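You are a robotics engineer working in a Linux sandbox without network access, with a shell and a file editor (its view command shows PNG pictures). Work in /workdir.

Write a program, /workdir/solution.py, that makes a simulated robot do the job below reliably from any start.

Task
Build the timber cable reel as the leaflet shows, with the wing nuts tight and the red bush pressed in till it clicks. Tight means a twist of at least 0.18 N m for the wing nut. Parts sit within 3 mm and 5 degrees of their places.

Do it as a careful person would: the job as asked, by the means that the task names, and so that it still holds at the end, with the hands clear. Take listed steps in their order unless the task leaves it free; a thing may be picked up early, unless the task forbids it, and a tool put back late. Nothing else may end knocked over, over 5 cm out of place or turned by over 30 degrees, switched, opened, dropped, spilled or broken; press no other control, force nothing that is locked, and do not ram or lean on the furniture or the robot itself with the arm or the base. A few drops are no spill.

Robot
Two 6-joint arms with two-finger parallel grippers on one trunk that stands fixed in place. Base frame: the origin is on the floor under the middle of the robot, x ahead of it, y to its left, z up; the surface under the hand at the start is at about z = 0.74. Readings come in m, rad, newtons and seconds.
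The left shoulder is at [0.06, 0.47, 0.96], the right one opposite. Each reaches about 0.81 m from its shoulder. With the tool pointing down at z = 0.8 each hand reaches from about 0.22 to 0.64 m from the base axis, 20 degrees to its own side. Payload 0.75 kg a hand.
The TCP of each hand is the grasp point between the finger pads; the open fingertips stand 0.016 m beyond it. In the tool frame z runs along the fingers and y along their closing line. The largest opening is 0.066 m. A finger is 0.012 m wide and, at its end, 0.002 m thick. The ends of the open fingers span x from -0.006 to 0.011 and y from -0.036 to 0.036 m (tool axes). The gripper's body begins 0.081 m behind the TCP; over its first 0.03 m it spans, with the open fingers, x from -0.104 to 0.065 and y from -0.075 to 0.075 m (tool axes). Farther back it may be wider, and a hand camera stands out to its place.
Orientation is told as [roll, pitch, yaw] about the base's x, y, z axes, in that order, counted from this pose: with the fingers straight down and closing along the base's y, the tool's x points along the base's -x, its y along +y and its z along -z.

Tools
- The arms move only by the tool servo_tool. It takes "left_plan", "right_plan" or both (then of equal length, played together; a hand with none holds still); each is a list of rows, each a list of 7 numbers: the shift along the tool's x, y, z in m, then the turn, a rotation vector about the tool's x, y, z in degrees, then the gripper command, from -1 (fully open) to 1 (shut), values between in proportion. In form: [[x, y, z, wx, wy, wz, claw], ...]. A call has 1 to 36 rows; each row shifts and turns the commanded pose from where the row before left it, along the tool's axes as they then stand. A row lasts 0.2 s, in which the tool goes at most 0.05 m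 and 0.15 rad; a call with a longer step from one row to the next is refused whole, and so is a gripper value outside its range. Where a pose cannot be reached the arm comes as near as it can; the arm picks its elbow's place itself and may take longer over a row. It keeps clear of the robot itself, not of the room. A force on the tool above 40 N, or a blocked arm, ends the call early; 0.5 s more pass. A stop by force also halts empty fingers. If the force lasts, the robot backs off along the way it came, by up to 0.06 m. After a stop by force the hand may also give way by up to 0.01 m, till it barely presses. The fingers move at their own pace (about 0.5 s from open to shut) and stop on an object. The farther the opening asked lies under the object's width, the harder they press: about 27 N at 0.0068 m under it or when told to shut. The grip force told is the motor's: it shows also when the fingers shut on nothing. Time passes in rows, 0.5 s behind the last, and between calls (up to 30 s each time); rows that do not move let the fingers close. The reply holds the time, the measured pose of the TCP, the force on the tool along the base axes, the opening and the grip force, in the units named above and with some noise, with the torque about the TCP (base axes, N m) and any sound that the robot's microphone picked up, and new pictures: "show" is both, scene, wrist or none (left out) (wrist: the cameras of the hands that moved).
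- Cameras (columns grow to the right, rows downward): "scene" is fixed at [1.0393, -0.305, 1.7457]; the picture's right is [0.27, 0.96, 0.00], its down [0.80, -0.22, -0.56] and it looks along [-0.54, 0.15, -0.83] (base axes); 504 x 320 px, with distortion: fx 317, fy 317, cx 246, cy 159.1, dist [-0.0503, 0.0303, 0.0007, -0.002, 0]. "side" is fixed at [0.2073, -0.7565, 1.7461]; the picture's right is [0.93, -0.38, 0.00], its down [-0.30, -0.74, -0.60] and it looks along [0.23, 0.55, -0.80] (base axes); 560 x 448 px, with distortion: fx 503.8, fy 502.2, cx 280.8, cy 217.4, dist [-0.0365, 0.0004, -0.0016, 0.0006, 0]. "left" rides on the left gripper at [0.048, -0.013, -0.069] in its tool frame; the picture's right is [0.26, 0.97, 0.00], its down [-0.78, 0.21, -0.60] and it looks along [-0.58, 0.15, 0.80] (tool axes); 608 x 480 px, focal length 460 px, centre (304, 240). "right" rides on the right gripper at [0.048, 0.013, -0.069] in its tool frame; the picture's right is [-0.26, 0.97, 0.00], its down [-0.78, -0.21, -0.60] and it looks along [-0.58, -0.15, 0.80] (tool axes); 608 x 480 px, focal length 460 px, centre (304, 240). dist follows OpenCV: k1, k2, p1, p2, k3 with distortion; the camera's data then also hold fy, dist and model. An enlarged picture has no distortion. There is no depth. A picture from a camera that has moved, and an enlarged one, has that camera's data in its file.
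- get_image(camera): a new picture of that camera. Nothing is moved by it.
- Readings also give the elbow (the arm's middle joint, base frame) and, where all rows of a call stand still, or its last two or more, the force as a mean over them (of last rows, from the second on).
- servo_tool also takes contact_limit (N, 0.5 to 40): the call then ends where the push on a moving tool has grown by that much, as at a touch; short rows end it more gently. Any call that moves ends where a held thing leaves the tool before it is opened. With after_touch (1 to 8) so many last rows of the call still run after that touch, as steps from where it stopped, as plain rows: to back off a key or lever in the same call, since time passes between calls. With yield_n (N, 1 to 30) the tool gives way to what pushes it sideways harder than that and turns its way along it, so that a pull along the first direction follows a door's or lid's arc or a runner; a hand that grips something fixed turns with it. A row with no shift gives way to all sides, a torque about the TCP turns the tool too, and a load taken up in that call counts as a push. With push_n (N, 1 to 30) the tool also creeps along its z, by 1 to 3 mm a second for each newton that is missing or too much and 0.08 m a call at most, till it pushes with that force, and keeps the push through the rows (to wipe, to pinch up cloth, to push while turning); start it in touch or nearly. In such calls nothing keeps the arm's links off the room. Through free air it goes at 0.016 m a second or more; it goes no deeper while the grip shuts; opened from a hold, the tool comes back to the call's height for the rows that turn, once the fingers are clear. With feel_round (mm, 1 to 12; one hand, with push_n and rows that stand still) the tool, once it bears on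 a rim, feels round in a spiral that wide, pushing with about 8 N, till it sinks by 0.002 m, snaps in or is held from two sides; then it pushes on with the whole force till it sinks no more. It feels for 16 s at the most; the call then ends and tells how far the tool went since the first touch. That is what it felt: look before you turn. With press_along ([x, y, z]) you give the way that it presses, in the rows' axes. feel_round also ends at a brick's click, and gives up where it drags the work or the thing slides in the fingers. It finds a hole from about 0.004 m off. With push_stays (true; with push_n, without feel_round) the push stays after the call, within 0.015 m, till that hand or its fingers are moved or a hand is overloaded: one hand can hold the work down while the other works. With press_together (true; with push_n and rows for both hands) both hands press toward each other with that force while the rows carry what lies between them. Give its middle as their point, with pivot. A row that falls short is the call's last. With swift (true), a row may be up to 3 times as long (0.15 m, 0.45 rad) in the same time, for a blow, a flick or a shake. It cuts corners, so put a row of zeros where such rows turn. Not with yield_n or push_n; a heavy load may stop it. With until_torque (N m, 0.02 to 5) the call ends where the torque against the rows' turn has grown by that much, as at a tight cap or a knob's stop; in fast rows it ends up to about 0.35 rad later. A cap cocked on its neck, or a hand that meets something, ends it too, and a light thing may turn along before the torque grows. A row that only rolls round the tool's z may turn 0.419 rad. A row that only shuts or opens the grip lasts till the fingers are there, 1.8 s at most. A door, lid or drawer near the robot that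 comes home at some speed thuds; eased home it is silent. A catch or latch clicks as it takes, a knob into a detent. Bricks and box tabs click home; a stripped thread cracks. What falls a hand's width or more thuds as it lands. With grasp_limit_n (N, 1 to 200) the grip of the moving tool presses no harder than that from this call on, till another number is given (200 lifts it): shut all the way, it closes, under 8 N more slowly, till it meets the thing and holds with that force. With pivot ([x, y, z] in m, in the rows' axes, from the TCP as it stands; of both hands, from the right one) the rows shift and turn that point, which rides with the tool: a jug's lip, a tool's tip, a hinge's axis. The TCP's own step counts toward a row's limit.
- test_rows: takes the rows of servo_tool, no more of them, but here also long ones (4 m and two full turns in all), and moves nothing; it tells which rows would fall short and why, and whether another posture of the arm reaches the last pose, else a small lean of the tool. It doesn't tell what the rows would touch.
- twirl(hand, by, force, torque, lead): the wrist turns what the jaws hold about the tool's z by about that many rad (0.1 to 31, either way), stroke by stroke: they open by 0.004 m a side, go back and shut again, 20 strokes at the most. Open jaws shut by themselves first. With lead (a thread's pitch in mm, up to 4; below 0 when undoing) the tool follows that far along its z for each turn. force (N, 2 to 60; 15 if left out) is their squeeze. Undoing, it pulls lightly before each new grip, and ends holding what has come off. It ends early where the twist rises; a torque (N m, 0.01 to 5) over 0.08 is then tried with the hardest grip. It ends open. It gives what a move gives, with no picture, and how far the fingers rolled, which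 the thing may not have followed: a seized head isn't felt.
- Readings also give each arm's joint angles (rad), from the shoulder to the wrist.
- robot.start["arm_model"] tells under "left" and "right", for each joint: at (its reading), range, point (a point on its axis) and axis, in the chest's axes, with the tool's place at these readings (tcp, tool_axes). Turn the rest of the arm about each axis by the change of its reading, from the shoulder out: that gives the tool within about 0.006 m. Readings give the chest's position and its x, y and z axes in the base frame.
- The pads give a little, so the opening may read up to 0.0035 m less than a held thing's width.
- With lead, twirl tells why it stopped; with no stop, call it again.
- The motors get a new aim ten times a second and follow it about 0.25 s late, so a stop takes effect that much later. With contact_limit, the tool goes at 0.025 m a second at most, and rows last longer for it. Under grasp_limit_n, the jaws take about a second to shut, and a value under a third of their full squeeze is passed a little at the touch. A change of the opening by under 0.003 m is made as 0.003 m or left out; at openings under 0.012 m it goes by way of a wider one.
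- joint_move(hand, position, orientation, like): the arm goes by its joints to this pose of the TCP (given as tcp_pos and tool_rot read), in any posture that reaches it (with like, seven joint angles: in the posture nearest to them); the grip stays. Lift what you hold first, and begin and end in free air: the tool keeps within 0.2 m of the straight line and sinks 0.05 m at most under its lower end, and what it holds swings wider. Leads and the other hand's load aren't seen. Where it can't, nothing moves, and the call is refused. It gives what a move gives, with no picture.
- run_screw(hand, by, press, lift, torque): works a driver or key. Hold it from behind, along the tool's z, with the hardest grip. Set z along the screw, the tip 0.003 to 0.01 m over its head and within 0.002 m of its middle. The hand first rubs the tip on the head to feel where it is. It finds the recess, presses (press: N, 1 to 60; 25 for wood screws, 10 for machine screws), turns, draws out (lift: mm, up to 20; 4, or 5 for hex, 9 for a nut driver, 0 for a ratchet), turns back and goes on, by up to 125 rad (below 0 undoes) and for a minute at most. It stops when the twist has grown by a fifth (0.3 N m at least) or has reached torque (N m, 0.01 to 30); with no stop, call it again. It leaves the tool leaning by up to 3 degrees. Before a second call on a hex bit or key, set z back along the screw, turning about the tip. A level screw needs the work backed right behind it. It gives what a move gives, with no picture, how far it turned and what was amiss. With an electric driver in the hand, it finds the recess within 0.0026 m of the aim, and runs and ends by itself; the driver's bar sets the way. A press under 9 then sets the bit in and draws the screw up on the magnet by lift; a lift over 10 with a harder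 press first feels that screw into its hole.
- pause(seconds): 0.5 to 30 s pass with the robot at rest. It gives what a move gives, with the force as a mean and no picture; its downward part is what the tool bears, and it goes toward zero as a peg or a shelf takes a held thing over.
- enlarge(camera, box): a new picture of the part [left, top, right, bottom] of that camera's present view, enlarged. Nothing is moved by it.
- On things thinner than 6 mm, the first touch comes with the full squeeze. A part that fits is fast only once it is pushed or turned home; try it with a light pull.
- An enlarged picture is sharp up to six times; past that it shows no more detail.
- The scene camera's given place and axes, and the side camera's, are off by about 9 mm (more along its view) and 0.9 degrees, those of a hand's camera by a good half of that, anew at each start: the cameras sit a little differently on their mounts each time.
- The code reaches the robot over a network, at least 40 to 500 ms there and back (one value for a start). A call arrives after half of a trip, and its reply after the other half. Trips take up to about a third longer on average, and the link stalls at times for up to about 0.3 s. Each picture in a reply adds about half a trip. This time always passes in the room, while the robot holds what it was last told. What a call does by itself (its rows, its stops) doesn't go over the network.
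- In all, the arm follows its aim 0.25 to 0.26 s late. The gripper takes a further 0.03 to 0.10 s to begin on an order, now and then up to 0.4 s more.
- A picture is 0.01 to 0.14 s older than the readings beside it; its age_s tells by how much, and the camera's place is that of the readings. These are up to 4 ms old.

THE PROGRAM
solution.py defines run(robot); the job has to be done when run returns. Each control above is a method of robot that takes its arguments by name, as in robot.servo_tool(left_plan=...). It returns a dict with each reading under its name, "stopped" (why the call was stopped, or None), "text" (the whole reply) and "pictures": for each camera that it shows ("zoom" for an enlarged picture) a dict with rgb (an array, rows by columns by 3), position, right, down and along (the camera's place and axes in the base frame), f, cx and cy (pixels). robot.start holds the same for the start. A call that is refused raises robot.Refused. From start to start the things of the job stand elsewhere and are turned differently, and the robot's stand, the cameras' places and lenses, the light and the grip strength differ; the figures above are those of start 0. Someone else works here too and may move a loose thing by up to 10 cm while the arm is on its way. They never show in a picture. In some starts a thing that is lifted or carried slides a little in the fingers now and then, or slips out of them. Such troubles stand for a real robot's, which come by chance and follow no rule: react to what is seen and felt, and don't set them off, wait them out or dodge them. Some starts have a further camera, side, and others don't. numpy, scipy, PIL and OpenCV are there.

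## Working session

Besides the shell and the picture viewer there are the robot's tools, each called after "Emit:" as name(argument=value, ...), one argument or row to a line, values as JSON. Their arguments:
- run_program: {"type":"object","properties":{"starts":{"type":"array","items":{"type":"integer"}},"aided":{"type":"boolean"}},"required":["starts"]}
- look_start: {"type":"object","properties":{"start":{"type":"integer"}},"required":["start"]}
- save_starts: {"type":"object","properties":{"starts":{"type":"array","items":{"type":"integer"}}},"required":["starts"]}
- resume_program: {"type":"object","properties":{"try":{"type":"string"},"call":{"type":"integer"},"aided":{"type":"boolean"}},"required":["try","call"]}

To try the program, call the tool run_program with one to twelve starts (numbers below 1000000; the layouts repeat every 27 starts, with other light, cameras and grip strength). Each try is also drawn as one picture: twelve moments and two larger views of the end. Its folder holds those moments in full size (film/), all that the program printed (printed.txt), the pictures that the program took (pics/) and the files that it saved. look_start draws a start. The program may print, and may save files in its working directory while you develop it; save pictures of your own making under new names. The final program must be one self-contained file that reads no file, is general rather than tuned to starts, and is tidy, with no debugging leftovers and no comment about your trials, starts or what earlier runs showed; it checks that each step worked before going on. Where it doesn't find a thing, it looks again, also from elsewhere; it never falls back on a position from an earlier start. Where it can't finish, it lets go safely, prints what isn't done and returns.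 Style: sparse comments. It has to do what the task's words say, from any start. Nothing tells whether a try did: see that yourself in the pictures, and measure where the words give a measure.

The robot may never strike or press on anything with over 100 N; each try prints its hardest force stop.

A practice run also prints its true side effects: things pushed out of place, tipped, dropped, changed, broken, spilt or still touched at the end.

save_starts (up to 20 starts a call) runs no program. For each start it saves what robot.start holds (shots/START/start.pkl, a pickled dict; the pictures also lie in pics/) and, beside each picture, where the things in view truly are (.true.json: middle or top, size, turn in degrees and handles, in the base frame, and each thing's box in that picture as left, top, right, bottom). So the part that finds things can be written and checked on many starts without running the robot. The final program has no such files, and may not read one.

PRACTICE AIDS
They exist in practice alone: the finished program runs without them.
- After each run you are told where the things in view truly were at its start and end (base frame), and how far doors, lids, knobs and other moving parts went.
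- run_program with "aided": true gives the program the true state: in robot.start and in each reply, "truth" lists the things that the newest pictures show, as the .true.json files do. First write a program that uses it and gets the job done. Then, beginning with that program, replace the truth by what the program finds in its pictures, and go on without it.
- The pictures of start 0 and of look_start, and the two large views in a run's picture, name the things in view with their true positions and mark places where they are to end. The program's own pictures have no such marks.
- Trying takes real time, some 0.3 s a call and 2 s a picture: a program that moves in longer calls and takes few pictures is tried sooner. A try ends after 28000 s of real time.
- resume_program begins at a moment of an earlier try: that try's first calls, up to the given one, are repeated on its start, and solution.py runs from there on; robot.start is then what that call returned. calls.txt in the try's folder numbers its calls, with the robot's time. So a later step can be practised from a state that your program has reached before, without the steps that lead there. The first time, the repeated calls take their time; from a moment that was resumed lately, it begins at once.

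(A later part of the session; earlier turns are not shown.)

```bash
cd /workdir; cat src/d_parts.py src/e_calib.py src/f_site.py
```

```text
# ---------------------------------------------------------------- the hand

KNUCKLE = np.array([(-32, 0, -45), (-32, 11, -45), (21, 3, -45), (21, 28, -45)]) * MM
FINGER = np.vstack([box((-0.85, 8.7), (0, 1.65), (15.7,)), KNUCKLE])
FINGER_SHADE = np.vstack([FINGER, KNUCKLE - Z * 17 * MM])


def fingers(points, width):
    return [(points + Y * width / 2) * (1, side, 1) for side in (-1, 1)]


def skin(corners, step):
    """Points on the faces of a convex body."""
    found = []
    for a, b, c in corners[ConvexHull(corners).simplices]:
        n = int(max(norm(b - a), norm(c - a), norm(c - b)) / step * 1.5) + 1
        found += [a + (b - a) * i / n + (c - a) * j / n for i in range(n + 1) for j in range(n + 1 - i)]
    found = np.vstack([corners, found])
    return found[np.union1d(np.arange(len(corners)), np.unique(np.round(found / step), axis=0, return_index=True)[1])]


def finger_edges():
    """The outline of the open fingers' ends, as their own camera sees it."""
    shape = Shape(2 * MM)
    ends = np.array([(9, 1.65, 15.7), (15.15, 14.4, -14.3), (-1, 0, 15.7), (-11.15, 2.67, -14.3), (9, 0, 15.7)]) * MM
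    for points in fingers(ends, OPENING):
        shape.line(points[0], points[1]).line(points[2], points[3]).line(points[2], points[4], 1 * MM)
    return shape, np.vstack(fingers(ends[[2, 4]], OPENING))


FINGER_EDGES, FINGER_TIPS = finger_edges()
FINGER_SKIN = skin(FINGER, 4 * MM)
PALM_SKIN = np.vstack([skin(piece, 12 * MM) for piece in (
    box((-27, 17), (-75, 75), (-75, -105)), box((38, 64), (-36, 36), (-68, -100)),
    box((-112, -30), (-30, 30), (-96, -145)), cylinder(42 * MM, -0.24, -0.1))])
KNUCKLE_SKIN = skin(box((-28, 21), (0, 24), (-45, -75)), 10 * MM)


class Grasp:
    """The tool's pose on a part, with the pads on contact and the fingertips bite beyond it."""

    def __init__(self, contact, closing, pointing, width, bite, room=6 * MM, cost=0.0, aside=0.0):
        R = np.stack([np.cross(closing, pointing), closing, pointing], 1)
        self.T = pose(contact - R @ (PAD + aside, 0, TIP - bite), R)
        self.contact, self.width, self.cost = np.asarray(contact, float), width, cost
        self.opening = min(width + 2 * room, OPENING)
        self.tilt = float(np.arccos(np.clip(-pointing[2], -1, 1)))


def fan(closings, tilts):
    """Closing and pointing directions, leaning from straight down about the closing line."""
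    return [(n, rot(n * tilt * DEG) @ -Z, tilt * DEG) for n in closings for tilt in tilts]


AROUND = [heading(a) for a in np.arange(0, 360, 30) * DEG]


# ---------------------------------------------------------------- the parts (origins at their feet)

PLY, FLOOR, ROD_TOP = 16 * MM, 7 * MM, 126 * MM
DECK = 114 * MM
RIM_RADIUS = 120.25 * MM
THREAD, PITCH, SPIGOT = 6.7 * MM, 1.25 * MM, 7.5 * MM
RODS = polygon(56 * MM, 0, 4, np.pi / 4)


class Rest:
    """A way to lie on a flat top, with the outline seen from above at that level."""

    def __init__(self, T, level, outlines, span=0, step=15, play=None, rolls=(0,)):
        self.T, self.level, self.yaws = T, level, np.arange(0, span or 1, step) * DEG
        self.play, self.rolls = np.array(play or ((-12, -6, 0, 6, 12) if span else (0,))) * DEG, np.array(rolls) * DEG
        self.extent = float(np.linalg.norm(outlines[0][:, :2], axis=1).max())
        self.outline = Shape(max(1.2 * MM, self.extent / 30))
        for corners in outlines:
            self.outline.loop(corners * (1, 1, 0))


class Kind:
    def __init__(self, name, count, shape, colour, weight, rests, grasps, is_round=False, close_up=None):
        self.name, self.count, self.shape, self.colour, self.weight = name, count, shape, colour, weight
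        self.rests, self.grasps, self.is_round, self.close_up = rests, grasps, is_round, close_up or shape
        corners = np.vstack(shape.hulls)
        self.middle = (corners.min(0) + corners.max(0)) / 2
        self.radius = float(np.linalg.norm(corners - self.middle, axis=1).max())
        self.skin = np.vstack([skin(hull, max(8 * MM, self.radius / 6)) for hull in shape.hulls])


def annulus(outer, inner):
    return [polygon(outer, 0, 24), polygon(inner, 0, 16)[::-1]]


def oblong(length, width):
    return [np.array([(1, 1, 0), (-1, 1, 0), (-1, -1, 0), (1, -1, 0)]) * (length, width, 0) / 2]


def octagon(apothem, z):
    return polygon(apothem / np.cos(np.pi / 8), z, 8)


def rod_end(shape, rod, low, top):
    return shape.ring(2.8 * MM, top, rod, 1.2 * MM).drum(3.9 * MM, low, top - 3 * MM, rod).bulk(
        cylinder(4 * MM, low, top) + rod)


def lower_flange():
    shape = Shape(7 * MM).ring(RIM_RADIUS, PLY, step=4 * MM).ring(83.3 * MM, PLY).loop(octagon(61.9 * MM, PLY))
    shape.ring(81.4 * MM, 13.8 * MM, facing=(-1, 0.7)).ring(81.4 * MM, FLOOR, facing=(-1, -0.15))
    shape.loop(octagon(63.8 * MM, 13.8 * MM), facing=(1, 0.7)).loop(octagon(63.8 * MM, FLOOR), facing=(1, -0.15))
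    shape.ring(14.5 * MM, PLY, step=4 * MM).ring(10.4 * MM, FLOOR, step=4 * MM, facing=(-1, 0))
    for rod in RODS:
        rod_end(shape, rod, 99 * MM, ROD_TOP).drum(3.9 * MM, PLY, 99 * MM, rod, sides=False)
    return shape.bulk(cylinder(RIM_RADIUS, 0, PLY))


def upper_flange():
    shape = Shape(3 * MM).ring(RIM_RADIUS, PLY, step=5 * MM).ring(RIM_RADIUS, 0.3 * MM, step=8 * MM, facing=(1, -0.1))
    shape.ring(20 * MM, 31.6 * MM).ring(13.25 * MM, 31.6 * MM).ring(20 * MM, PLY, facing=(1, -0.1))
    arrow = np.array([(-24, 99.8), (8, 99.8), (8, 105), (26, 97), (8, 89), (8, 94.2), (-24, 94.2)])
    for k, rod in enumerate(RODS):
        shape.ring(4.6 * MM, PLY, rod, 1.5 * MM)
        shape.loop(put(flat(0, 0, PLY, k * np.pi / 2), np.c_[arrow, np.zeros(7)] * MM), 6 * MM)
    shape.drum(20 * MM, PLY, 31.6 * MM).drum(RIM_RADIUS, 0, PLY, sides=False)
    grasps = [Grasp(Z * 25 * MM, n, a, 40 * MM, 6.5 * MM - 5 * MM * abs(tilt), 9 * MM)
              for n, a, tilt in fan(AROUND, (0, -15, 15, 30))]
    rest = Rest(np.eye(4), PLY, [polygon(RIM_RADIUS, 0, 48)], play=range(-45, 45, 3))
    return Kind('upper flange', 1, shape, 'wood', 3.5, [rest], grasps)


def tube():
    length = 114 * MM
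    shape = Shape(5 * MM).drum(12.9 * MM, 0, length).ring(12.9 * MM, 0.7 * MM, step=3 * MM, facing=(1, -0.1))
    for z, up in ((length, 1), (0, -1)):
        shape.ring(12.2 * MM, z, step=2 * MM, facing=(0, up)).ring(10.4 * MM, z, step=2 * MM, facing=(0, up))
    rests = [Rest(np.eye(4), length, [polygon(10 * MM, 0, 24)[::-1]]),
             Rest(pose((-length / 2, 0, 13 * MM), rot(Y * np.pi / 2)), 13 * MM, oblong(length, 24 * MM), 180, 5)]
    grasps = [Grasp(Z * (length - 12 * MM), n, a, 26 * MM, 8 * MM, 8 * MM)
              for n, a, _ in fan(AROUND, (0, -15, 15, -30, 30, -45, 45, -60, 60, -75, 75))]
    return Kind('tube', 1, shape, 'steel', 1.0, rests, grasps, True)


def stave_profile(inset, z):
    a = np.linspace(-1, 1, 9) * np.arcsin((30.4 * MM - 1.2 * inset) / (81.5 * MM - inset))
    back = [heading(b) * (81.5 * MM - inset) - X * 73.05 * MM for b in a]
    face = [np.array([inset - 8.45 * MM, side * (26.05 * MM - 0.67 * inset), 0]) for side in (1, -1)]
    return np.array(back + face) + Z * z


def stave():
    """Its x points out of the reel, through the rounded back."""
    top, shoulder, foot = stave_profile(0.65 * MM, 0.1), stave_profile(0, 98.4 * MM), stave_profile(0, 1.2 * MM)
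    shape = Shape(4 * MM).loop(top, 2.5 * MM, (-1, -0.45)).loop(shoulder, 2.5 * MM, (1, 0.45))
    close_up = Shape(2 * MM).loop(top, 1.5 * MM).loop(shoulder, 1.2 * MM, (1, 0.45))
    for version in (shape, close_up):
        version.loop(foot, facing=(1, 0)).solid(np.vstack([top, shoulder, stave_profile(0, 0)]))
        for k in (0, 8, 9, 10):
            version.line(foot[k], shoulder[k])
    rests = [Rest(np.eye(4), 99 * MM, [shoulder], 360, 10)]
    for side, level, width in ((-1, 10.5 * MM, 60 * MM), (1, 16 * MM, 52 * MM)):
        T = pose((-side * 0.05, 0, 8.1 * MM), rot(Y * side * np.pi / 2))
        rests.append(Rest(T, level, oblong(0.1, width), 180, 5))
    # Leaning forward, the hand's camera sees the stave's foot.
    grasps = [Grasp(Z * 89 * MM, n, a, 16.2 * MM, 7 * MM, cost=1.2 * (tilt <= 0))
              for n, a, tilt in fan((X, -X), range(-75, 76, 15))]
    grasps += [Grasp((2 * MM, 0, 80 * MM), n, a, 59.7 * MM, 3 * MM, cost=1.5)
               for n, a, tilt in fan((Y, -Y), range(-90, 91, 15)) if abs(tilt) > 0.7]
    return Kind('stave', 8, shape, 'wood', 0.4, rests, grasps, close_up=close_up)


def washer():
    shape = Shape(1.5 * MM).ring(11.7 * MM, 4 * MM).ring(5.15 * MM, 4 * MM).drum(12 * MM, 0, 4 * MM, sides=False)
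    shape.ring(12 * MM, 0.3 * MM, step=3 * MM, facing=(1, -0.1))
    grasps = [Grasp(Z * 2 * MM, n, a, 24 * MM, (2 - 1.8 * abs(np.sin(tilt))) / np.cos(tilt) * MM,
                    aside=3 * MM * np.sign(tilt)) for n, a, tilt in fan(AROUND, (0, -15, 15, -30, 30, 40))]
    return Kind('washer', 4, shape, 'steel', 0.1, [Rest(np.eye(4), 4 * MM, annulus(11.7 * MM, 5.15 * MM))], grasps, True)


def wing_nut():
    """Its x runs along the wings."""
    wing = np.array([(7.7, 2.7), (14, 7), (17, 14), (16, 20), (12.4, 21), (5.8, 10)]) * MM
    shape = Shape(1.6 * MM).ring(7.9 * MM, 0.5 * MM).ring(7.9 * MM, 9.5 * MM).drum(7.9 * MM, 0, 10 * MM)
    shape.ring(5.1 * MM, 10 * MM, facing=(0, 1)).ring(5.1 * MM, 0, facing=(0, -1))
    for side in (-1, 1):
        faces = [np.c_[side * wing[:, 0], np.full(6, y), wing[:, 1]] for y in (-1.75 * MM, 1.75 * MM)]
        shape.solid(np.vstack(faces))
        for face in faces:
            for a, b in zip(face, face[1:]):
                shape.line(a, b)
    half = np.c_[np.vstack([(7.9 * MM, 0), wing]) - (0, 10.5 * MM), np.zeros(7)]
    lying = pose((0, -10.5 * MM, 8 * MM), rot(-X * np.pi / 2))
    rests = [Rest(np.eye(4), 10 * MM, annulus(7.7 * MM, 5.1 * MM), 180, play=range(-90, 90, 6)),
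             Rest(lying, 10 * MM, [np.vstack([half, half[::-1] * (-1, 1, 1)])], 360, 15, rolls=range(-20, 21, 10))]
    grasps = [Grasp(Z * 14.5 * MM, n, a, 34 * MM, bite * MM, 5 * MM, cost) for bite, cost in ((4.5, 0), (1.5, 1))
              for n, a, _ in fan((X, -X), range(-105, 106, 15))]
    grasps += [Grasp(Z * 6 * MM, n, -Z, 16 * MM, 4 * MM, aside=-2 * MM) for n in (Y, -Y)]
    return Kind('wing nut', 4, shape, 'steel', 0.1, rests, grasps)


def bush():
    top = 14.5 * MM
    shape = Shape(2.5 * MM).ring(19.2 * MM, top).ring(10 * MM, top, facing=(0, 1)).drum(19.2 * MM, 7.5 * MM, top)
    shape.ring(19.2 * MM, 7.5 * MM, facing=(1, -0.1)).drum(12.8 * MM, 0, 7.5 * MM, sides=False)
    grasps = [Grasp(Z * 11.5 * MM, n, a, 38.4 * MM, 3 * MM, 7 * MM) for n, a, _ in fan(AROUND, (0, -15, 15, -30, 30, 45))]
    return Kind('bush', 1, shape, 'red', 0.1, [Rest(np.eye(4), top, annulus(19.2 * MM, 10 * MM))], grasps, True)


RIM = Shape(5 * MM).ring(RIM_RADIUS, PLY)
OUTLINE = Shape(5 * MM).ring(RIM_RADIUS, PLY, facing=(-1, 0)).ring(RIM_RADIUS, 0.5 * MM, facing=(1, 0))
LOWER = lower_flange()
KINDS = TUBE, STAVE, UPPER, WASHER, NUT, BUSH = tube(), stave(), upper_flange(), washer(), wing_nut(), bush()
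BY_BARREL = NUT.grasps[-2:]
ON_COLLAR = [Grasp(Z * 14.5 * MM, n, -Z, 27 * MM, 0, 0) for n in AROUND]
BY_WINGS = Grasp(Z * 14.5 * MM, X, -Z, 34 * MM, 6.5 * MM, 5 * MM, aside=-PAD)


# ---------------------------------------------------------------- calibration

ERROR_SPREAD = np.r_[np.full(6, 0.035), 3.5 * MM, 3.5 * MM, 9 * MM, np.full(3, 0.008), 0.002, 0.004, 0.006, 0.006]
LOOSE = [0.05, 0.05, 0.02, 0.06, 0.06, 0.1]


def in_wood(view):
    """The view with only the wood showing."""
    plain = copy.copy(view)
    plain.soft, plain.grains = np.repeat(3 * blur(view.hue('wood'), 1.5)[..., None], 3, 2), {}
    return plain


def rough_lower(view, T, reach):
    """The lower flange from a guess within reach, by a camera whose pose is not trusted."""
    plain = in_wood(view)
    T = best_pose([plain], OUTLINE, [T], square(reach, 5 * MM), 5)[1]
    T = Fit([plain], OUTLINE, T, [0.05, 0.05, 0.015, 0.04, 0.04, 0.01], (20, 10, 5)).T
    T = Fit([view], RIM, T, LOOSE, (5, 3, 2)).T
    turns = [best_pose([view], LOWER, [T @ flat(0, 0, 0, a)], np.zeros((1, 3)), 3) for a in np.arange(-45, 45, 2) * DEG]
    U = max(turns, key=lambda turn: turn[0])[1]
    starts = [(U @ flat(0, 0, 0, a), reaches) for a in (0, -0.04, 0.04) for reaches in ((3, 2, 2), (10, 6, 4, 2.5, 2))]
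    return max((Fit([view], LOWER, U, LOOSE, reaches) for U, reaches in starts), key=lambda fit: fit.share)


class Calibration:
    """Works out the errors of both arms' readings from their sightings of the lower flange."""

    def __init__(self, arms, flange):
        self.arms, self.flange, self.sightings, self.tips = arms, flange, {}, {}

    def add(self, view, T):
        if not self.sightings:
            self.flange = flat(T[0, 3], T[1, 3], BENCH, yaw_of(T))
        self.sightings[view] = inv(view.camera) @ T

    def add_fingers(self, views):
        """Notes in which directions the camera has its own open fingertips."""
        view, arm = copy.copy(views[0]), views[0].arm
        view.soft, view.grains = np.median([view.soft for view in views[:9]], axis=0), {}
        view.camera, view.open, axes = arm.lens, view.inside(), arm.lens[:3, :3]
        ranges = [pose(axes[:, 2] * d * MM) for d in range(-30, 31, 3)]
        T = best_pose([view], FINGER_EDGES, ranges, square(13 * MM, 0.7 * MM) @ axes.T, 3)[1]
        fit = Fit([view], FINGER_EDGES, T, ERROR_SPREAD[6:12], (8, 5, 3, 2), axes=axes, prior=np.eye(4), pivot=view.eye)
        log('  fingers', round(fit.share, 2), fit.seen, at(inv(arm.lens) @ inv(fit.T) @ arm.lens) * 1e3)
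        if fit.share > 0.7:
            self.tips[arm] = unit(put(inv(arm.lens) @ fit.T, FINGER_TIPS))

    def misses(self, arms):
        out = []
        for view, seen in self.sightings.items():
            if view.arm in arms:
                T = view.arm.true(view.q, view.load) @ view.arm.mount() @ seen
                d = gap(T @ flat(0, 0, PLY), self.flange @ flat(0, 0, PLY))
                d[5] = wrap(d[5], np.pi / 4)
                out.append(d / np.array([0.4 * MM, 0.4 * MM, 0.5 * MM, 0.004, 0.004, 0.005]))
        return np.array(out)

    def solve(self, arms):
        def residuals(p):
            for k, arm in enumerate(arms):
                arm.error = p[3 + 16 * k:19 + 16 * k].copy()
            self.flange = flat(p[0], p[1], BENCH, p[2])
            kept = (p[:3] - start[:3]) / (1e-4 if arms[0] is not self.arms[0] else 1.0)
            tips = [(unit(put(inv(arm.mount()), FINGER_TIPS)) - self.tips[arm]).ravel() / 0.002 for arm in self.tips]
            return np.concatenate([kept] + tips + [arm.error / ERROR_SPREAD for arm in arms] + [self.misses(arms).ravel()])

        start = np.concatenate([self.flange[:2, 3], [yaw_of(self.flange)]] + [arm.error for arm in arms])
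        scale = np.concatenate([np.full(3, 0.01)] + [ERROR_SPREAD] * len(arms))
        residuals(least_squares(residuals, start, x_scale=scale, loss='soft_l1', f_scale=2, ftol=1e-3, max_nfev=12).x)

    def revise(self, views):
        """Fits the flange anew in each picture, beginning where all of them together put it."""
        for view in views:
            view.refresh()
        trials = [[Fit([view], LOWER, self.flange @ flat(0, 0, 0, turn), LOOSE, (5, 3, 2, 2)) for view in views]
                  for turn in (0, np.pi / 4)]
        turned = int(np.argmax([sum(fit.share for fit in fits) for fits in trials]))
        self.flange = self.flange @ flat(0, 0, 0, turned * np.pi / 4)
        for view, fit in zip(views, trials[turned]):
            self.sightings.pop(view, None)
            view.shed()
            if fit.share > 0.68 and fit.seen > 150:
                self.sightings[view] = inv(view.camera) @ fit.T

    def stations(self, arm, room, count, seed):
        """Postures to see the flange from that together tell most about the arm's errors."""
        rng, found, target = np.random.default_rng(seed), [], at(self.flange) + Z * 0.03
        for _ in range(4000):
            R = rot(np.r_[rng.normal(size=2) * 0.45, 0]) @ downward(rng.uniform(-np.pi, np.pi))
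            T = arm.viewpoint(target, R, rng.uniform(0.27, 0.42), 130)
            steep = unit(at(T @ arm.lens) - target)[2] > 0.68 and R[2, 2] < -0.6
            q = arm.solve(T, 0.08) if steep and T[2, 3] > 0.97 and 0.24 < T[0, 3] < 0.56 else None
            if len(found) == 70:
                break
            if q is not None and room.cost(T, OPENING) == 0:
                _, axes, points = arm.chain(q)
                found.append((q, np.vstack([np.cross(axes, target - points).T / MM, axes.T / 0.008])))
        known, chosen = np.diag(np.r_[np.full(6, 0.035), 0.03, 0.03, 1e-4, 1e-3, 1e-3, 0.1] ** -2.0), []
        for _ in range(min(count, len(found))):
            gains = [np.c_[J, np.diag([1 / MM] * 3 + [125] * 3)] for _, J in found]
            best = int(np.argmax([np.linalg.slogdet(known + J.T @ J)[1] for J in gains]))
            known += gains[best].T @ gains[best]
            chosen.append(found.pop(best)[0])
        chosen.sort(key=lambda q: q[5], reverse=bool(arm.q[5] > 0))
        return chosen


# ---------------------------------------------------------------- finding parts

WORK_LOW, WORK_HIGH = np.array([0.14, -0.84]), np.array([0.9, 0.76])


class Part:
    """A loose part and where it was seen."""

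    def __init__(self, kind, T, rest, score=1.0):
        self.kind, self.T, self.rest, self.score = kind, T, rest, score
        self.failed, self.hops, self.begun = [], 0, None

    @property
    def middle(self):
        return put(self.T, self.kind.middle)

    @property
    def support(self):
        return (self.T @ inv(self.rest.T))[2, 3]

    def variants(self):
        """Its pose, turned and rolled as far as an outline seen from above leaves open."""
        middle = pose(self.kind.middle)
        rolls = [self.T @ flat(0, 0, 0, roll) @ middle for roll in self.rest.rolls]
        return [nudge(T, np.r_[np.zeros(5), yaw]) @ inv(middle) for T in rolls for yaw in self.rest.play]

    def seated(self, seen, support):
        """The resting pose on that support which is nearest to a seen pose."""
        R = seen[:3, :3] @ self.rest.T[:3, :3].T
        T = flat(0, 0, support, np.arctan2(R[1, 0] - R[0, 1], R[0, 0] + R[1, 1])) @ self.rest.T
        return moved(T, (put(seen, self.kind.middle) - put(T, self.kind.middle)) * (1, 1, 0))


def from_above(view, image, low, cell, size, z):
    """The image laid on the level z, with rows along x and columns along y."""
    R, t = view.camera[:3, :3].T, np.r_[low, z] - view.eye
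    K = np.array([[view.f, 0, view.centre[0]], [0, view.f, view.centre[1]], [0, 0, 1]])
    H = K @ R @ np.stack([Y * cell, X * cell, t], 1)
    rows, columns = np.ogrid[:size[0], :size[1]]
    ahead = H[2, 0] * columns + H[2, 1] * rows + H[2, 2] > 0.02
    laid = cv2.warpPerspective(image, H, (int(size[1]), int(size[0])), flags=cv2.INTER_LINEAR | cv2.WARP_INVERSE_MAP)
    return laid * (ahead[..., None] if laid.ndim == 3 else ahead)


def outline_matches(view, kind, rest, support, window=None, count=6):
    """Poses at which a top of this outline is brighter than what lies round it."""
    cell, z = np.clip(rest.extent / 16, 1 * MM, 3 * MM), support + rest.level
    reach = 1.25 * (view.eye[2] - z)
    border = view.on_level(np.array([(0, 0), (1, 0), (0, 1), (1, 1)]) * view.size, z)[:, :2]
    low = np.max([WORK_LOW, view.eye[:2] - reach, border.min(0) - kind.radius] + ([window[0]] if window else []), 0)
    high = np.min([WORK_HIGH, view.eye[:2] + reach, border.max(0) + kind.radius] + ([window[1]] if window else []), 0)
    size = ((high - low) / cell).astype(int)
    if size.min() < 20:
        return []
    bright = np.log(view.rgb.max(2).astype(np.float32) + 12)
    laid = blur(from_above(view, blur(bright, max(0.5, 0.4 * cell * view.f / reach)), low, cell, size, z), 0.7)
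    slope = np.stack([cv2.Sobel(laid, cv2.CV_32F, *d, scale=0.125) for d in ((0, 1), (1, 0))], -1)
    shown = cv2.erode(from_above(view, view.open, low, cell, size, z).astype(np.float32), np.ones((3, 3)))
    slope = blur(slope * (shown / (np.linalg.norm(slope, axis=2) + 0.03))[..., None], 0.9)
    half = int(rest.extent / cell) + 2
    scores = []
    for yaw in rest.yaws:
        R = rot(Z * yaw)
        kernel = np.zeros((2 * half + 1, 2 * half + 1, 2), np.float32)
        spots = np.round((rest.outline.points @ R.T)[:, :2] / cell).astype(int) + half
        np.add.at(kernel, tuple(spots.T), (np.cross(Z, rest.outline.along) @ R.T)[:, :2] / len(spots))
        scores.append(sum(cv2.filter2D(slope[..., k], -1, kernel[..., k], borderType=cv2.BORDER_CONSTANT) for k in (0, 1)))
    best = np.max(scores, axis=0)
    peaks = np.argwhere((best > 0.33) & (best == cv2.dilate(best, np.ones((half + 1,) * 2))))
    peaks = sorted(map(tuple, peaks), key=lambda peak: -best[peak])[:count]
    return [(flat(*(low + np.array(peak) * cell), support, rest.yaws[np.argmax([s[peak] for s in scores])]) @ rest.T,
             float(best[peak])) for peak in peaks]


def wooden_discs(view):
    """Middles of the flanges without a blue hub, for a camera whose pose is only roughly known."""
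    cell = 8 * MM
    size = ((WORK_HIGH - WORK_LOW) / cell).astype(int)
    wood, blue, shown = (from_above(view, blur(mask, 1.5), WORK_LOW, cell, size, BENCH + PLY).astype(np.float32)
                         for mask in (view.hue('wood'), view.hue('blue'), view.open))
    radii = np.hypot(*np.ogrid[-20:21, -20:21]) * cell

    def share(mask, zone):
        kernel = (zone / zone.sum()).astype(np.float32)
        return cv2.filter2D(mask, -1, kernel) / np.maximum(cv2.filter2D(shown, -1, kernel), 0.6)

    score = share(wood, radii < 0.112) - share(wood, (radii > 0.13) & (radii < 0.16)) - 10 * share(blue, radii < 0.06)
    peaks = np.argwhere((score > 0.55) & (score == cv2.dilate(score, np.ones((25, 25)))))
    return [(score[tuple(peak)], flat(*(WORK_LOW + peak * cell), BENCH)) for peak in peaks]


def has_colour(view, kind, rest, T):
    """Whether the top of the part, at that pose, has the colour that it should."""
    top = rest.outline.points + np.cross(Z, rest.outline.along) * min(rest.extent / 9, 3 * MM) + Z * rest.level
    points = put(T @ inv(rest.T), top)
    uv = view.project(points[view.shows(points)])
    if len(uv) < 0.5 * len(points):
        return False
    if kind is UPPER:
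        hub = view.project(put(T, polygon(16.5 * MM, 31 * MM, 20)))
        return sample(view.hue('blue'), hub).mean() > 0.3
    wood, red, blue = (sample(view.hue(name), uv).mean() for name in ('wood', 'red', 'blue'))
    return {'wood': wood > 0.6, 'red': red > 0.6, 'steel': wood + red + blue < 0.5}[kind.colour]


def find_parts(views, kind, rests, supports, window=None, others=()):
    """The parts of that kind in the pictures, the surest first."""
    found = []
    for view in views:
        for rest, support in itertools.product(rests, supports):
            for T, match in outline_matches(view, kind, rest, support, window, kind.count + 2):
                if has_colour(view, kind, rest, T):
                    T = best_pose([view], kind.shape, Part(kind, T, rest).variants(), square(2 * MM, 1 * MM), 2, others)[1]
                    fit = Fit([view], kind.shape, T, [4 * MM, 4 * MM, 3 * MM, 0.015, 0.015, 0.1], (5, 3, 2), others)
                    part = Part(kind, fit.T, rest, match * fit.share)
                    part.T = part.seated(fit.T, support)
                    found += [part] * (part.score > 0.3 and fit.seen > 20)
        view.shed()
    parts, apart = [], min(kind.radius, 16 * MM) * 1.1
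    for part in sorted(found, key=lambda part: -part.score):
        twin = next((other for other in parts if norm((other.middle - part.middle)[:2]) < apart), None)
        if twin is None:
            parts.append(part)
        elif twin.rest is part.rest and norm(twin.middle - part.middle) < 6 * MM:
            twin.score += 0.15 * part.score
    return sorted(parts, key=lambda part: -part.score)


# ---------------------------------------------------------------- the bench and what stands on it

CELL = 2 * MM
GRID = np.round((WORK_HIGH - WORK_LOW) / CELL).astype(int)
CELLS = np.stack(np.meshgrid(*(WORK_LOW[k] + np.arange(GRID[k]) * CELL for k in (0, 1)), indexing='ij'), -1)
RACK = Shape(1).bulk(box((-93, 93), (-111, 111), (0, 6))).bulk(box((-79, 79), (-96, 96), (0, 20)))
BOARD = Shape(1).bulk(box((-24, 81), (-111, 111), (0, 8)))
for across in (-0.09, -0.03, 0.03, 0.09):
    BOARD.bulk(cylinder(7 * MM, 0, 15.5 * MM) + Y * across).bulk(cylinder(3 * MM, 0, 14.5 * MM) + (0.06, across, 0))


def cell_of(points):
    index = np.round((np.asarray(points)[..., :2] - WORK_LOW) / CELL).astype(int)
    return tuple(np.moveaxis(np.clip(index, 0, GRID - 1), -1, 0))


def grown(image, radius):
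    n = 2 * int(round(radius / CELL)) + 1
    return cv2.dilate(image, cv2.getStructuringElement(cv2.MORPH_ELLIPSE, (n, n)))


def depth_in(mask):
    return cv2.distanceTransform(mask.astype(np.uint8), cv2.DIST_L2, 5) * CELL


def largest(mask):
    count, labels, stats, _ = cv2.connectedComponentsWithStats(mask.astype(np.uint8))
    return labels == 1 + np.argmax(stats[1:, 4]) if count > 1 else mask


def distance_to(point):
    return np.linalg.norm(CELLS - point[:2], axis=2)


def paint(things):
    """The height over the bench of (shape, pose) pairs."""
    heights = np.zeros(GRID, np.float32)
    hulls = [put(T, hull) for shape, T in things for hull in shape.hulls]
    for hull in sorted(hulls, key=lambda hull: hull[:, 2].max()):
        outline = np.round((hull[:, 1::-1] - WORK_LOW[::-1]) / CELL * 16).astype(np.int32)
        cv2.fillConvexPoly(heights, cv2.convexHull(outline), float(hull[:, 2].max() - BENCH), shift=4)
    return heights


class Bench:
    """Where the bench top was seen, and how high the leaflet stands."""

    def __init__(self):
        self.plain, self.white, self.shown = (np.zeros(GRID) for _ in range(3))
        self.tints = {}

    def laid(self, view):
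        colours = from_above(view, blur(view.rgb, 1.5), WORK_LOW, CELL, GRID, BENCH)
        near = distance_to(view.eye) < 1.3 * (view.eye[2] - BENCH)
        r, g, b = np.moveaxis(np.log(blur(colours, 1.0) + 4), 2, 0)
        return np.stack([g - r, g - b], -1), g, near & (from_above(view, view.open, WORK_LOW, CELL, GRID, BENCH) > 0.99)

    def learn_tint(self, views, flange):
        """The bench's colour for one camera, from round the lower flange."""
        ring = np.abs(distance_to(at(flange)) - 0.145) < 0.012
        samples = np.vstack([tint[ring & shown] for tint, _, shown in map(self.laid, views)])
        counts = [(np.abs(samples - tint).max(1) < 0.03).sum() for tint in samples[::50]]
        self.tints[views[0].arm] = samples[::50][np.argmax(counts)]

    def add(self, view):
        tint, light, shown = self.laid(view)
        off = np.abs(tint - self.tints[view.arm]).max(2)
        if (shown & (off < 0.05)).sum() > 1500:
            light = light - np.median(light[shown & (off < 0.05)])
            self.plain += shown & (off < 0.06) & (light > -0.55) & (light < 0.35)
            self.white += shown & (off < 0.3) & (light > 0.3)
            self.shown += shown

    def top(self, footprints):
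        """The cells that are bench, given those on which known things stand."""
        known = (self.plain > 0) | (grown(footprints.astype(np.uint8), 10 * MM) > 0)
        return largest(depth_in(depth_in(~known) < 6 * MM) > 10 * MM)

    def leaflet(self, top):
        flanked = (np.cumsum(top, axis=1) > 0) & (np.cumsum(top[:, ::-1], axis=1) > 0)[:, ::-1]
        paper = largest(depth_in((self.white > 0.3 * self.shown) & ~top & flanked) > 8 * MM)
        behind = np.cumsum(grown(paper.astype(np.uint8), 12 * MM), axis=0) > 0
        return np.minimum(np.cumsum(behind & ~top, axis=0) * CELL * 3.5, 0.34).astype(np.float32) * ~top


class Room:
    """The room that a hand has above a map of heights."""

    def __init__(self, heights):
        self.layers = {margin: grown(heights, margin * MM) + BENCH for margin in (2, 6, 10, 20)}

    def over(self, points, margin):
        return float((points[:, 2] - self.layers[margin][cell_of(points)]).min())

    def cost(self, T, opening):
        """How tight it is for the hand at T; infinite where it would touch."""
        tips, body = hand_at(T, opening)
        if self.over(tips, 2) < -0.4 * MM or self.over(body, 6) < 3 * MM:
            return np.inf
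        return (0.8 * (self.over(tips, 6) < -0.4 * MM) + 0.2 * (self.over(tips, 10) < -0.4 * MM)
                + 0.6 * (self.over(body, 10) < 8 * MM) + 0.2 * (self.over(body, 20) < 14 * MM))


def hand_at(T, opening):
    return (put(T, np.vstack(fingers(FINGER_SKIN, opening))),
            put(T, np.vstack([PALM_SKIN] + fingers(KNUCKLE_SKIN, opening))))
```

```bash
cd /workdir; sed -n 245,305p src/b_arm.py; cat src/g_hands.py
```

```text
                choices.append((norm(miss - J @ step) ** 2 + norm(J * moving * SCATTER) ** 2, step))
            step = min(choices[1:], key=lambda choice: choice[0])[1]
            if not upright and put(self.true(self.q + step), point)[2] < put(goal, point)[2] + 1.5 * MM:
                step -= SHOULDER * 0.006
            self.follow([self.q + step])

    def poise(self, goal, point, height):
        """The pose from which the shoulder alone lowers that point of the tool by height to its goal."""
        q = self.solve(goal, -0.06)
        if q is None:
            raise Trouble('the %s hand does not reach there' % self.side)
        return self.true(q + SHOULDER * height / self.jacobian(q, point)[2, 1])

    def line_up(self, goal, point):
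        """Brings that point of the tool to just above its goal."""
        above = self.poise(goal, point, 6 * MM)
        self.follow(self.line(self.tool, moved(above, Z * 5 * MM), 0.012) + [self.solve(above, -0.06)])
        self.settle(goal, point)

    def dip(self, point, z, beyond, step=4 * MM):
        """Lowers that point to z by the shoulder alone, and gives its height once it is there or borne."""
        start = self.q
        for extra in np.arange(0, beyond + 1e-6, step):
            aim = self.dipped(point, z - extra)
            self.follow([start + SHOULDER * (aim - start)], bearing_on=True)
            height = put(self.tool, point)[2]
            if height < z + 1.5 * MM:
                break
        log('  dip', extra * 1e3, round((height - z) * 1e3, 1))
        return height

    def borne_down(self, q, beyond):
        """The joints led past q by that much, so that the tool pushes straight down."""
        lever = self.jacobian(q, np.zeros(3))[2]
        push = np.array([0, lever[1], 0.6 * lever[2], 0, 0, 0])
        return q - push * beyond / (push @ lever)

    def press(self, goal, beyond, step=0.008):
        """Goes to the goal and bears down; gives how far above the goal the tool stays."""
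        path = self.line(self.tool, goal, step)
        self.follow(path + [self.borne_down(path[-1], beyond)], bearing_on=True)
        return self.tool[2, 3] - goal[2, 3]

    def touch_down(self, goal):
        """Goes down to the goal and on, till something bears the tool."""
        self.glide(moved(goal, Z * 2 * MM), 0.008)
        start = self.q
        for beyond in np.arange(3, 20, 4) * MM:
            aim = self.dipped(np.zeros(3), goal[2, 3] - beyond)
            self.follow([start + SHOULDER * (aim - start)], bearing_on=True)
            if self.tool[2, 3] - goal[2, 3] + beyond > 3.5 * MM:
                break
        log('  touch', beyond * 1e3, gap(self.tool, goal) * 1e3)
        return self.tool[2, 3] - goal[2, 3]

    def roll(self, angle, pace=0.4, **options):
        """Turns the last joint alone, by pace a row. False if it ended early."""
        count = int(abs(angle) / pace) + 1
        return self.send([ROLL * angle / DEG / count] * count, self.q + self.slack + ROLL * angle, **options)

    def grip(self, opening):


# ---------------------------------------------------------------- handling

BACK = pose((0, 0, -45 * MM))
TURNS = np.arange(0, 360, 15) * DEG
UPPER_SEAT = flat(0, 0, DECK - PLY)
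DECK_SHAPE = upper_flange().shape
for rod in RODS:
    rod_end(DECK_SHAPE, rod, PLY + 4 * MM, ROD_TOP - DECK + PLY)


class Lost(Trouble):
    """A part is not where it was thought to be."""

    def __init__(self, part, place):
        super().__init__('the %s was lost from sight' % part.kind.name)
        self.part, self.place = part, place


class Moved(Trouble):
    """The reel is not where it was thought to be."""

    def __init__(self):
        super().__init__('the reel was lost from sight')


class Workplace:
    """What stands on the bench, and the moves of the hands among it."""

    def __init__(self, robot):
        self.robot = robot
        self.right, self.left = self.arms = [Arm(robot, 'right'), Arm(robot, 'left')]
        self.bench, self.top, self.reel = Bench(), None, None
        self.ground = np.where(CELLS[..., 0] < 0.62, 0.16, 0.36).astype(np.float32)
        self.loose, self.built, self.views = [], [], []

    @property
    def decked(self):
        return any(kind is UPPER for kind, _ in self.built)

    def things(self, without=None):
        loose = [(part.kind.shape, part.T) for part in self.loose if part is not without and part is not self.right.part]
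        return loose + [(kind.shape, self.reel @ seat) for kind, seat in self.built]

    def heights(self, without=None):
        reel = [] if self.reel is None else [(LOWER, self.reel)]
        return np.maximum(self.ground, paint(reel + self.things(without)))

    def access(self, arm, room, T, opening):
        """What it costs the arm to work at T; infinite where it cannot."""
        q = arm.solve(T)
        if q is None:
            return np.inf
        cost = (np.arccos(np.clip(-T[2, 2], -1, 1)) ** 2 + 3 * max(0.55 - q[4], 0) + max(abs(q[3]) - 1.2, 0)
                + 0.02 * q[5] ** 2 + 4 * max(abs(q[5]) - 2.4, 0) + 3 * max(2.05 - arm.rest - q[2], 0))
        cost += room.cost(T, opening)
        if cost < np.inf and any(arm.solve(U) is None for U in (T @ BACK, moved(T, Z * 0.035), moved(T, -Z * 0.01))):
            return np.inf
        return cost if cost < np.inf and room.cost(T @ BACK, opening) < np.inf else np.inf

    def route(self, arm, goal, margin):
        """Joint readings that take the hand, and what it holds, over everything to the goal; or None."""
        room, start, end = Room(self.heights(arm.part)), arm.tool, arm.solve(goal, -0.06)
        cargo = np.zeros((1, 3)) if arm.part is None else put(arm.held, arm.part.kind.skin)

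        def clearance(q, margin):
            T = arm.true(q)
            return room.over(np.vstack(hand_at(T, max(arm.width, arm.opening)) + (put(T, cargo),)), margin)

        for height in [] if end is None else min(start[2, 3], goal[2, 3]) + np.arange(0, 0.33, 0.025):
            with contextlib.suppress(Trouble):
                up, down = arm.rise(start, height), arm.rise(goal, height)
                middle = arm.across(up[-1] if up else arm.q, down[-1] if down else end)
                drawn_in = [(q, min(clearance(foot, 2), 0)) for foot, path in ((arm.q, up), (end, down)) for q in path
                            if norm((at(arm.true(q)) - at(arm.true(foot)))[:2]) > 5 * MM]
                if all(clearance(q, margin) > 0.8 * margin * MM for q in [up[-1] if up else arm.q] + middle):
                    if all(clearance(q, 2) > least for q, least in drawn_in):
                        return up + middle + down[-2::-1] + [end] * bool(down)

    def go(self, arm, goal, beside=False, **options):
        if not beside:
            self.park(self.left if arm is self.right else self.right)
        path = self.route(arm, goal, 20) or self.route(arm, goal, 10)
        if path is None:
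            raise Trouble('the %s hand finds no free way' % arm.side)
        if not arm.follow(path, **options):
            self.check_hold(arm)
            raise Trouble('the %s arm was stopped on its way' % arm.side)

    def park(self, arm):
        if not arm.parked:
            self.go(arm, pose((0.26, -0.5 * arm.mirror, 1.03), downward(0.3 * arm.mirror)), beside=True)
            arm.parked = True

    def view_of(self, arm, target, distance, turn=0.0, lean=-0.3, **options):
        """A picture of the target from about that far above it, or None if the arm cannot get one."""
        room, choices = Room(self.heights(arm.part) + 0.03), []
        for yaw, pitch in itertools.product((0, 0.5, -0.5, 1.1, -1.1), np.arange(-0.4, 0.9, 0.2)):
            T = arm.viewpoint(target, downward(bearing(target - arm.base) + turn + yaw, pitch), distance, 150)
            if arm.solve(T, 0.03) is not None and room.cost(T, OPENING) == 0:
                choices.append((abs(yaw) * 0.4 + abs(pitch - lean), T))
        if not choices:
            return None
        arm.opening = OPENING if arm.part is None else 0
        self.go(arm, min(choices, key=lambda choice: choice[0])[1], rest=1, show='wrist', **options)
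        return arm.look()

    def see(self, view, part, reach=10 * MM):
        """The part's pose as this picture has it, or None."""
        kind, others = part.kind, self.things(part)
        guess = best_pose([view], kind.shape, part.variants(), square(reach, max(1.2 * MM, reach / 10)), 3, others)[1]
        guess = best_pose([view], kind.shape, [guess], square(reach / 8, reach / 24), 2, others)[1]
        tilt = 0.008 if part.rest is kind.rests[0] else 0.1
        spread = [5 * MM, 5 * MM, 5 * MM, tilt, tilt, 0.01 if kind.is_round and tilt < 0.01 else 0.15]
        towards = unit(view.eye - part.middle)
        fits = [Fit([view], kind.shape, moved(guess, towards * d * MM), spread, (9, 5, 3, 2), others, pivot=kind.middle)
                for d in (0, -5, 5)]
        fit = max(fits, key=lambda fit: fit.share)
        log('  see', kind.name, round(fit.share, 2), fit.seen, gap(fit.T, part.T) * 1e3)
        snap('see', view, [(kind.shape, fit.T)], others)
        if fit.share > 0.5 and fit.seen > 25:
            return ranged(fit.T, part.T, kind.grasps[0].contact, view.eye, np.array([1, 1, 1.2 * MM]))

    def see_reel(self, view, held=(), reach=6 * MM):
        """The reel's pose as this picture has it, or None."""
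        shape, seat = (DECK_SHAPE, UPPER_SEAT) if self.decked else (LOWER, np.eye(4))
        others = [thing for thing in self.things(view.arm.part) if thing[0] is not UPPER.shape or not self.decked]
        others += list(held)
        guess = best_pose([view], shape, [self.reel @ seat], square(reach, max(1.5 * MM, reach / 12)), 3, others)[1]
        fits = [Fit([view], shape, T, [4 * MM, 4 * MM, 3 * MM, 0.006, 0.006, 0.03], (8, 5, 3, 2), others, pivot=Z * PLY)
                for T in (guess, self.reel @ seat)]
        fit = max(fits, key=lambda fit: fit.share)
        log('  reel', round(fit.share, 2), fit.seen, gap(fit.T, self.reel @ seat) * 1e3)
        snap('reel', view, [(shape, fit.T)] + list(held), others)
        unmoved = fit.seen > 40 and norm(at(fit.T) - at(self.reel @ seat)) < 3 * MM
        return fit.T @ inv(seat) if fit.share > (0.55 if unmoved else 0.68) and fit.seen > 15 else None

    def see_held(self, arm, view):
        """Finds how the part lies in the fingers."""
        self.check_hold(arm)
        kind, contact, axes = arm.part.kind, arm.grasp.contact, view.tool[:3, :3]
        known = view.tool @ arm.held
        shifts, starts = square(12 * MM, 1.5 * MM) @ axes[:, [0, 2, 1]].T, []
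        for a in np.arange(-24, 25, 4) * DEG:
            turned = known @ pose(contact) @ pose(R=rot(arm.held[1, :3] * a)) @ pose(-contact)
            starts.append(best_pose([view], kind.close_up, [turned], shifts, 4))
        starts = [known] + [T for _, T in sorted(starts, key=lambda start: -start[0])[:4]]
        spread = np.array([2 * MM, 0.8 * MM, 2 * MM, 0.012, 0.04, 0.015])
        spread[3::2] += 0.1 * np.abs(arm.held[::2, 2]) * (kind is NUT)
        fits = [Fit([view], kind.close_up, T, spread, (12, 7, 4, 2.5), axes=axes, pivot=contact, blunt=2) for T in starts]
        fit = max(fits, key=lambda fit: fit.share + 0.1 * (fit is fits[0]))
        found, turned = fit.T, norm(np.cross(fit.T[:3, 2], known[:3, 2]))
        if turned < 0.075:
            spread[4] = 0.012
            found = Fit([view], kind.close_up, found, spread, (5, 3), axes=axes, prior=known, pivot=contact, blunt=6).T
        log('  held', [round(f.share, 2) for f in fits], fit.seen, gap(inv(view.tool) @ found @ pose(contact), arm.held @ pose(contact)) * 1e3)
        snap('held', view, [(kind.close_up, found)], ())
        if fit.share > (0.4 if turned < 0.075 else 0.58) and fit.seen > 15:
            arm.held = inv(view.tool) @ ranged(found, known, contact, view.eye, np.array([1.5, 1, 2.5]) * MM, axes)
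        return kind.shape, view.tool @ arm.held

    def check_hold(self, arm):
        if arm.part is not None and not -5 * MM < arm.width - arm.grasp.width < 2 * MM:
            part, place = arm.part, at(arm.tool)
            log('  width', arm.width)
            if arm.width > 2 * MM:
                raise Trouble('the %s sits badly in the fingers' % part.kind.name)
            arm.part, arm.load = None, 0.0
            raise Lost(part, place)

    def hold_on(self, part, seen, grasp):
        """The tool's pose for that grasp, and whether the fingertips then stand on the part's support."""
        resting = part.seated(seen, part.support)
        rolled = rotvec(seen[:3, :3] @ resting[:3, :3].T)
        goal = nudge(seen @ pose(grasp.contact), np.r_[0, 0, 0, -0.4 * rolled]) @ pose(-grasp.contact) @ grasp.T
        tips = put(goal, np.vstack(fingers(FINGER, grasp.opening)))
        lowest = tips[tips[:, 2].argmin()]
        floor = BENCH + self.heights(part)[cell_of(lowest)] + put(seen, part.kind.middle)[2] - part.middle[2]
        return moved(goal, Z * max(floor - lowest[2], 0)), lowest[2] < floor + 1.5 * MM

    def pick(self, arm, part, grasp):
        kind = part.kind
        log('pick', arm.side, kind.name, at(part.T) * 1e3, 'tilt', round(grasp.tilt / DEG), 'q', arm.solve(part.T @ grasp.T))
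        part.failed.append(grasp)
        arm.opening = grasp.opening
        self.go(arm, part.T @ grasp.T @ BACK, rest=1, show='wrist')
        seen = self.see(arm.look(), part)
        seen = self.see(arm.look(), part, 25 * MM) if seen is None else seen
        if seen is None:
            raise Lost(part, part.middle)
        goal, flush = self.hold_on(part, seen, grasp)
        part.T = part.seated(seen, part.support)
        arm.glide(goal @ pose((0, 0, -10 * MM)), 0.018)
        arm.settle(goal @ pose((0, 0, -10 * MM)), within=1.3 * MM, upright=3 * MM, tries=3)
        if flush:
            arm.touch_down(goal)
        else:
            arm.glide(goal, 0.01)
            arm.settle(goal, within=1.3 * MM, upright=min(1.2 * MM + kind.radius / 40, 2.5 * MM), tries=4)
        miss = gap(arm.tool, goal)
        if norm(miss[:3]) > 5 * MM:
            raise Trouble('the fingers do not get round the %s' % kind.name)
        arm.opening = 0
        arm.send([np.zeros(6)] * 2)
        contact = put(inv(arm.tool) @ seen, grasp.contact) * (1, 0, 1)
        R = (inv(arm.tool) @ seen)[:3, :3]
        R = R if kind is NUT else swing(R @ grasp.T[:3, 1], Y) @ R
        arm.part, arm.grasp, arm.held = part, grasp, pose(contact - R @ grasp.contact, R)
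        log('  grip', round(arm.width * 1e3, 1), arm.reply[arm.side + '_grasp_force'], miss * 1e3)
        if abs(arm.width - grasp.width + 1.5 * MM) > 3.2 * MM:
            arm.part = None
            raise Trouble('the fingers missed the %s' % kind.name)
        lifted = moved(arm.tool, Z * 0.03)
        arm.load = kind.weight
        arm.glide(lifted, 0.012)
        self.check_hold(arm)

    def let_go(self, arm, room=6 * MM):
        """Opens the fingers and draws them back; gives the pose that the part had."""
        T, start = arm.tool @ arm.held, arm.tool
        arm.grip(min(arm.grasp.width + 2 * room, OPENING))
        arm.part, arm.load = None, 0.0
        arm.glide(arm.raised(start @ BACK, 0), 0.015)
        return T

    def set_down(self, arm, goal, rest):
        part = arm.part
        log('set', arm.side, at(goal) * 1e3, 'q', arm.solve(goal @ inv(arm.held)))
        self.go(arm, moved(goal @ inv(arm.held), Z * 0.03), rest=1, show='wrist')
        self.see_held(arm, arm.look())
        tool = goal @ inv(arm.held)
        if Room(self.heights(part)).cost(moved(tool, Z * 2 * MM), arm.width) == np.inf:
            raise Trouble('the %s has turned in the fingers' % part.kind.name)
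        arm.glide(moved(tool, Z * 7 * MM), 0.015)
        arm.settle(moved(tool, Z * 7 * MM), within=3 * MM, upright=3 * MM, tries=2)
        arm.touch_down(tool)
        self.check_hold(arm)
        part.rest, part.failed = rest, []
        part.T = part.seated(self.let_go(arm), (goal @ inv(rest.T))[2, 3])

    def spots(self, part, arms, taken=None, count=7):
        """Free places for the part within reach of those arms, with their costs."""
        heights, radius = self.heights(part), part.rest.extent if part.kind is not TUBE else 0.013
        free = depth_in(self.top & (heights == 0) & (True if taken is None else ~taken))
        cost = 25 * np.maximum(radius + 0.035 - free, 0) + 6 * np.maximum(0.1 - depth_in(heights < 0.06), 0)
        cost[free < radius + 0.008] = np.inf
        levels = np.zeros(GRID)
        if self.decked and part.kind in (WASHER, NUT):
            deck = (np.abs(distance_to(at(self.reel)) - 0.099) < CELL) & (grown(heights, 0.028) < DECK + 3 * MM)
            cost[deck], levels[deck] = 0, DECK
        for arm in arms:
            span = distance_to(arm.base)
            cost += (12 if arm is self.right else 5) * np.maximum(span - 0.5, 0) + 5 * np.maximum(0.4 - span, 0)
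        found = []
        while len(found) < count and cost.min() < 4:
            best = np.unravel_index(cost.argmin(), cost.shape)
            found.append((float(cost[best]), np.r_[CELLS[best], BENCH + levels[best]]))
            cost[distance_to(CELLS[best]) < 0.03] = np.inf
        return found

    def takes(self, arm, room, part, grasps):
        costs = [(self.access(arm, room, part.T @ grasp.T, grasp.opening) + grasp.cost + 2 * part.failed.count(grasp), grasp)
                 for grasp in grasps]
        return sorted((pair for pair in costs if pair[0] < np.inf), key=lambda pair: pair[0])

    def best_move(self, arm, part, grasps, goals, leaning=1.65, opening=None):
        """The cost, grasp and goal of the easiest way to take the part to one of the (cost, pose) goals."""
        room, choices = Room(self.heights(part)), []
        for cost, grasp in self.takes(arm, room, part, grasps):
            for more, goal in goals:
                tilt = np.arccos(np.clip(-goal[2, :3] @ grasp.T[:3, 2], -1, 1))
                choices += [(cost + more + tilt ** 2, cost + more, grasp, goal)] * bool(tilt < leaning)
        best = np.inf, None, None
        for least, cost, grasp, goal in sorted(choices, key=lambda choice: choice[0])[:6000]:
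            if least > best[0] - 0.25:
                break
            cost += self.access(arm, room, goal @ grasp.T, opening or grasp.opening)
            if cost < best[0]:
                best = cost, grasp, goal
        return best

    def shift(self, part, taken=None, onward=True):
        """Moves the part to a free place; with onward, to one where the right hand can take it upright."""
        upright, plans = part.kind.rests[0], []
        for arm in self.arms:
            if norm((part.middle - arm.base)[:2]) < 0.78:
                spots = self.spots(part, {arm, self.right} if onward else {arm}, taken)
                for rest in {upright, part.rest}:
                    goals = [(cost, flat(*spot, yaw) @ rest.T) for cost, spot in spots for yaw in TURNS]
                    cost, grasp, goal = self.best_move(arm, part, part.kind.grasps, goals)
                    cost += (rest is not upright) * (2.0 + 2 * part.hops) + 0.6 * (arm is self.left)
                    plans.append((cost, arm, grasp, goal, rest))
        cost, arm, grasp, goal, rest = min(plans, key=lambda plan: plan[0], default=[np.inf] * 5)
        log('shift', part.kind.name, [(plan[1].side, round(plan[0], 2)) for plan in plans])
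        if cost == np.inf:
            raise Trouble('no hand can move the %s' % part.kind.name)
        self.pick(arm, part, grasp)
        self.set_down(arm, goal, rest)
        part.hops += 1
```

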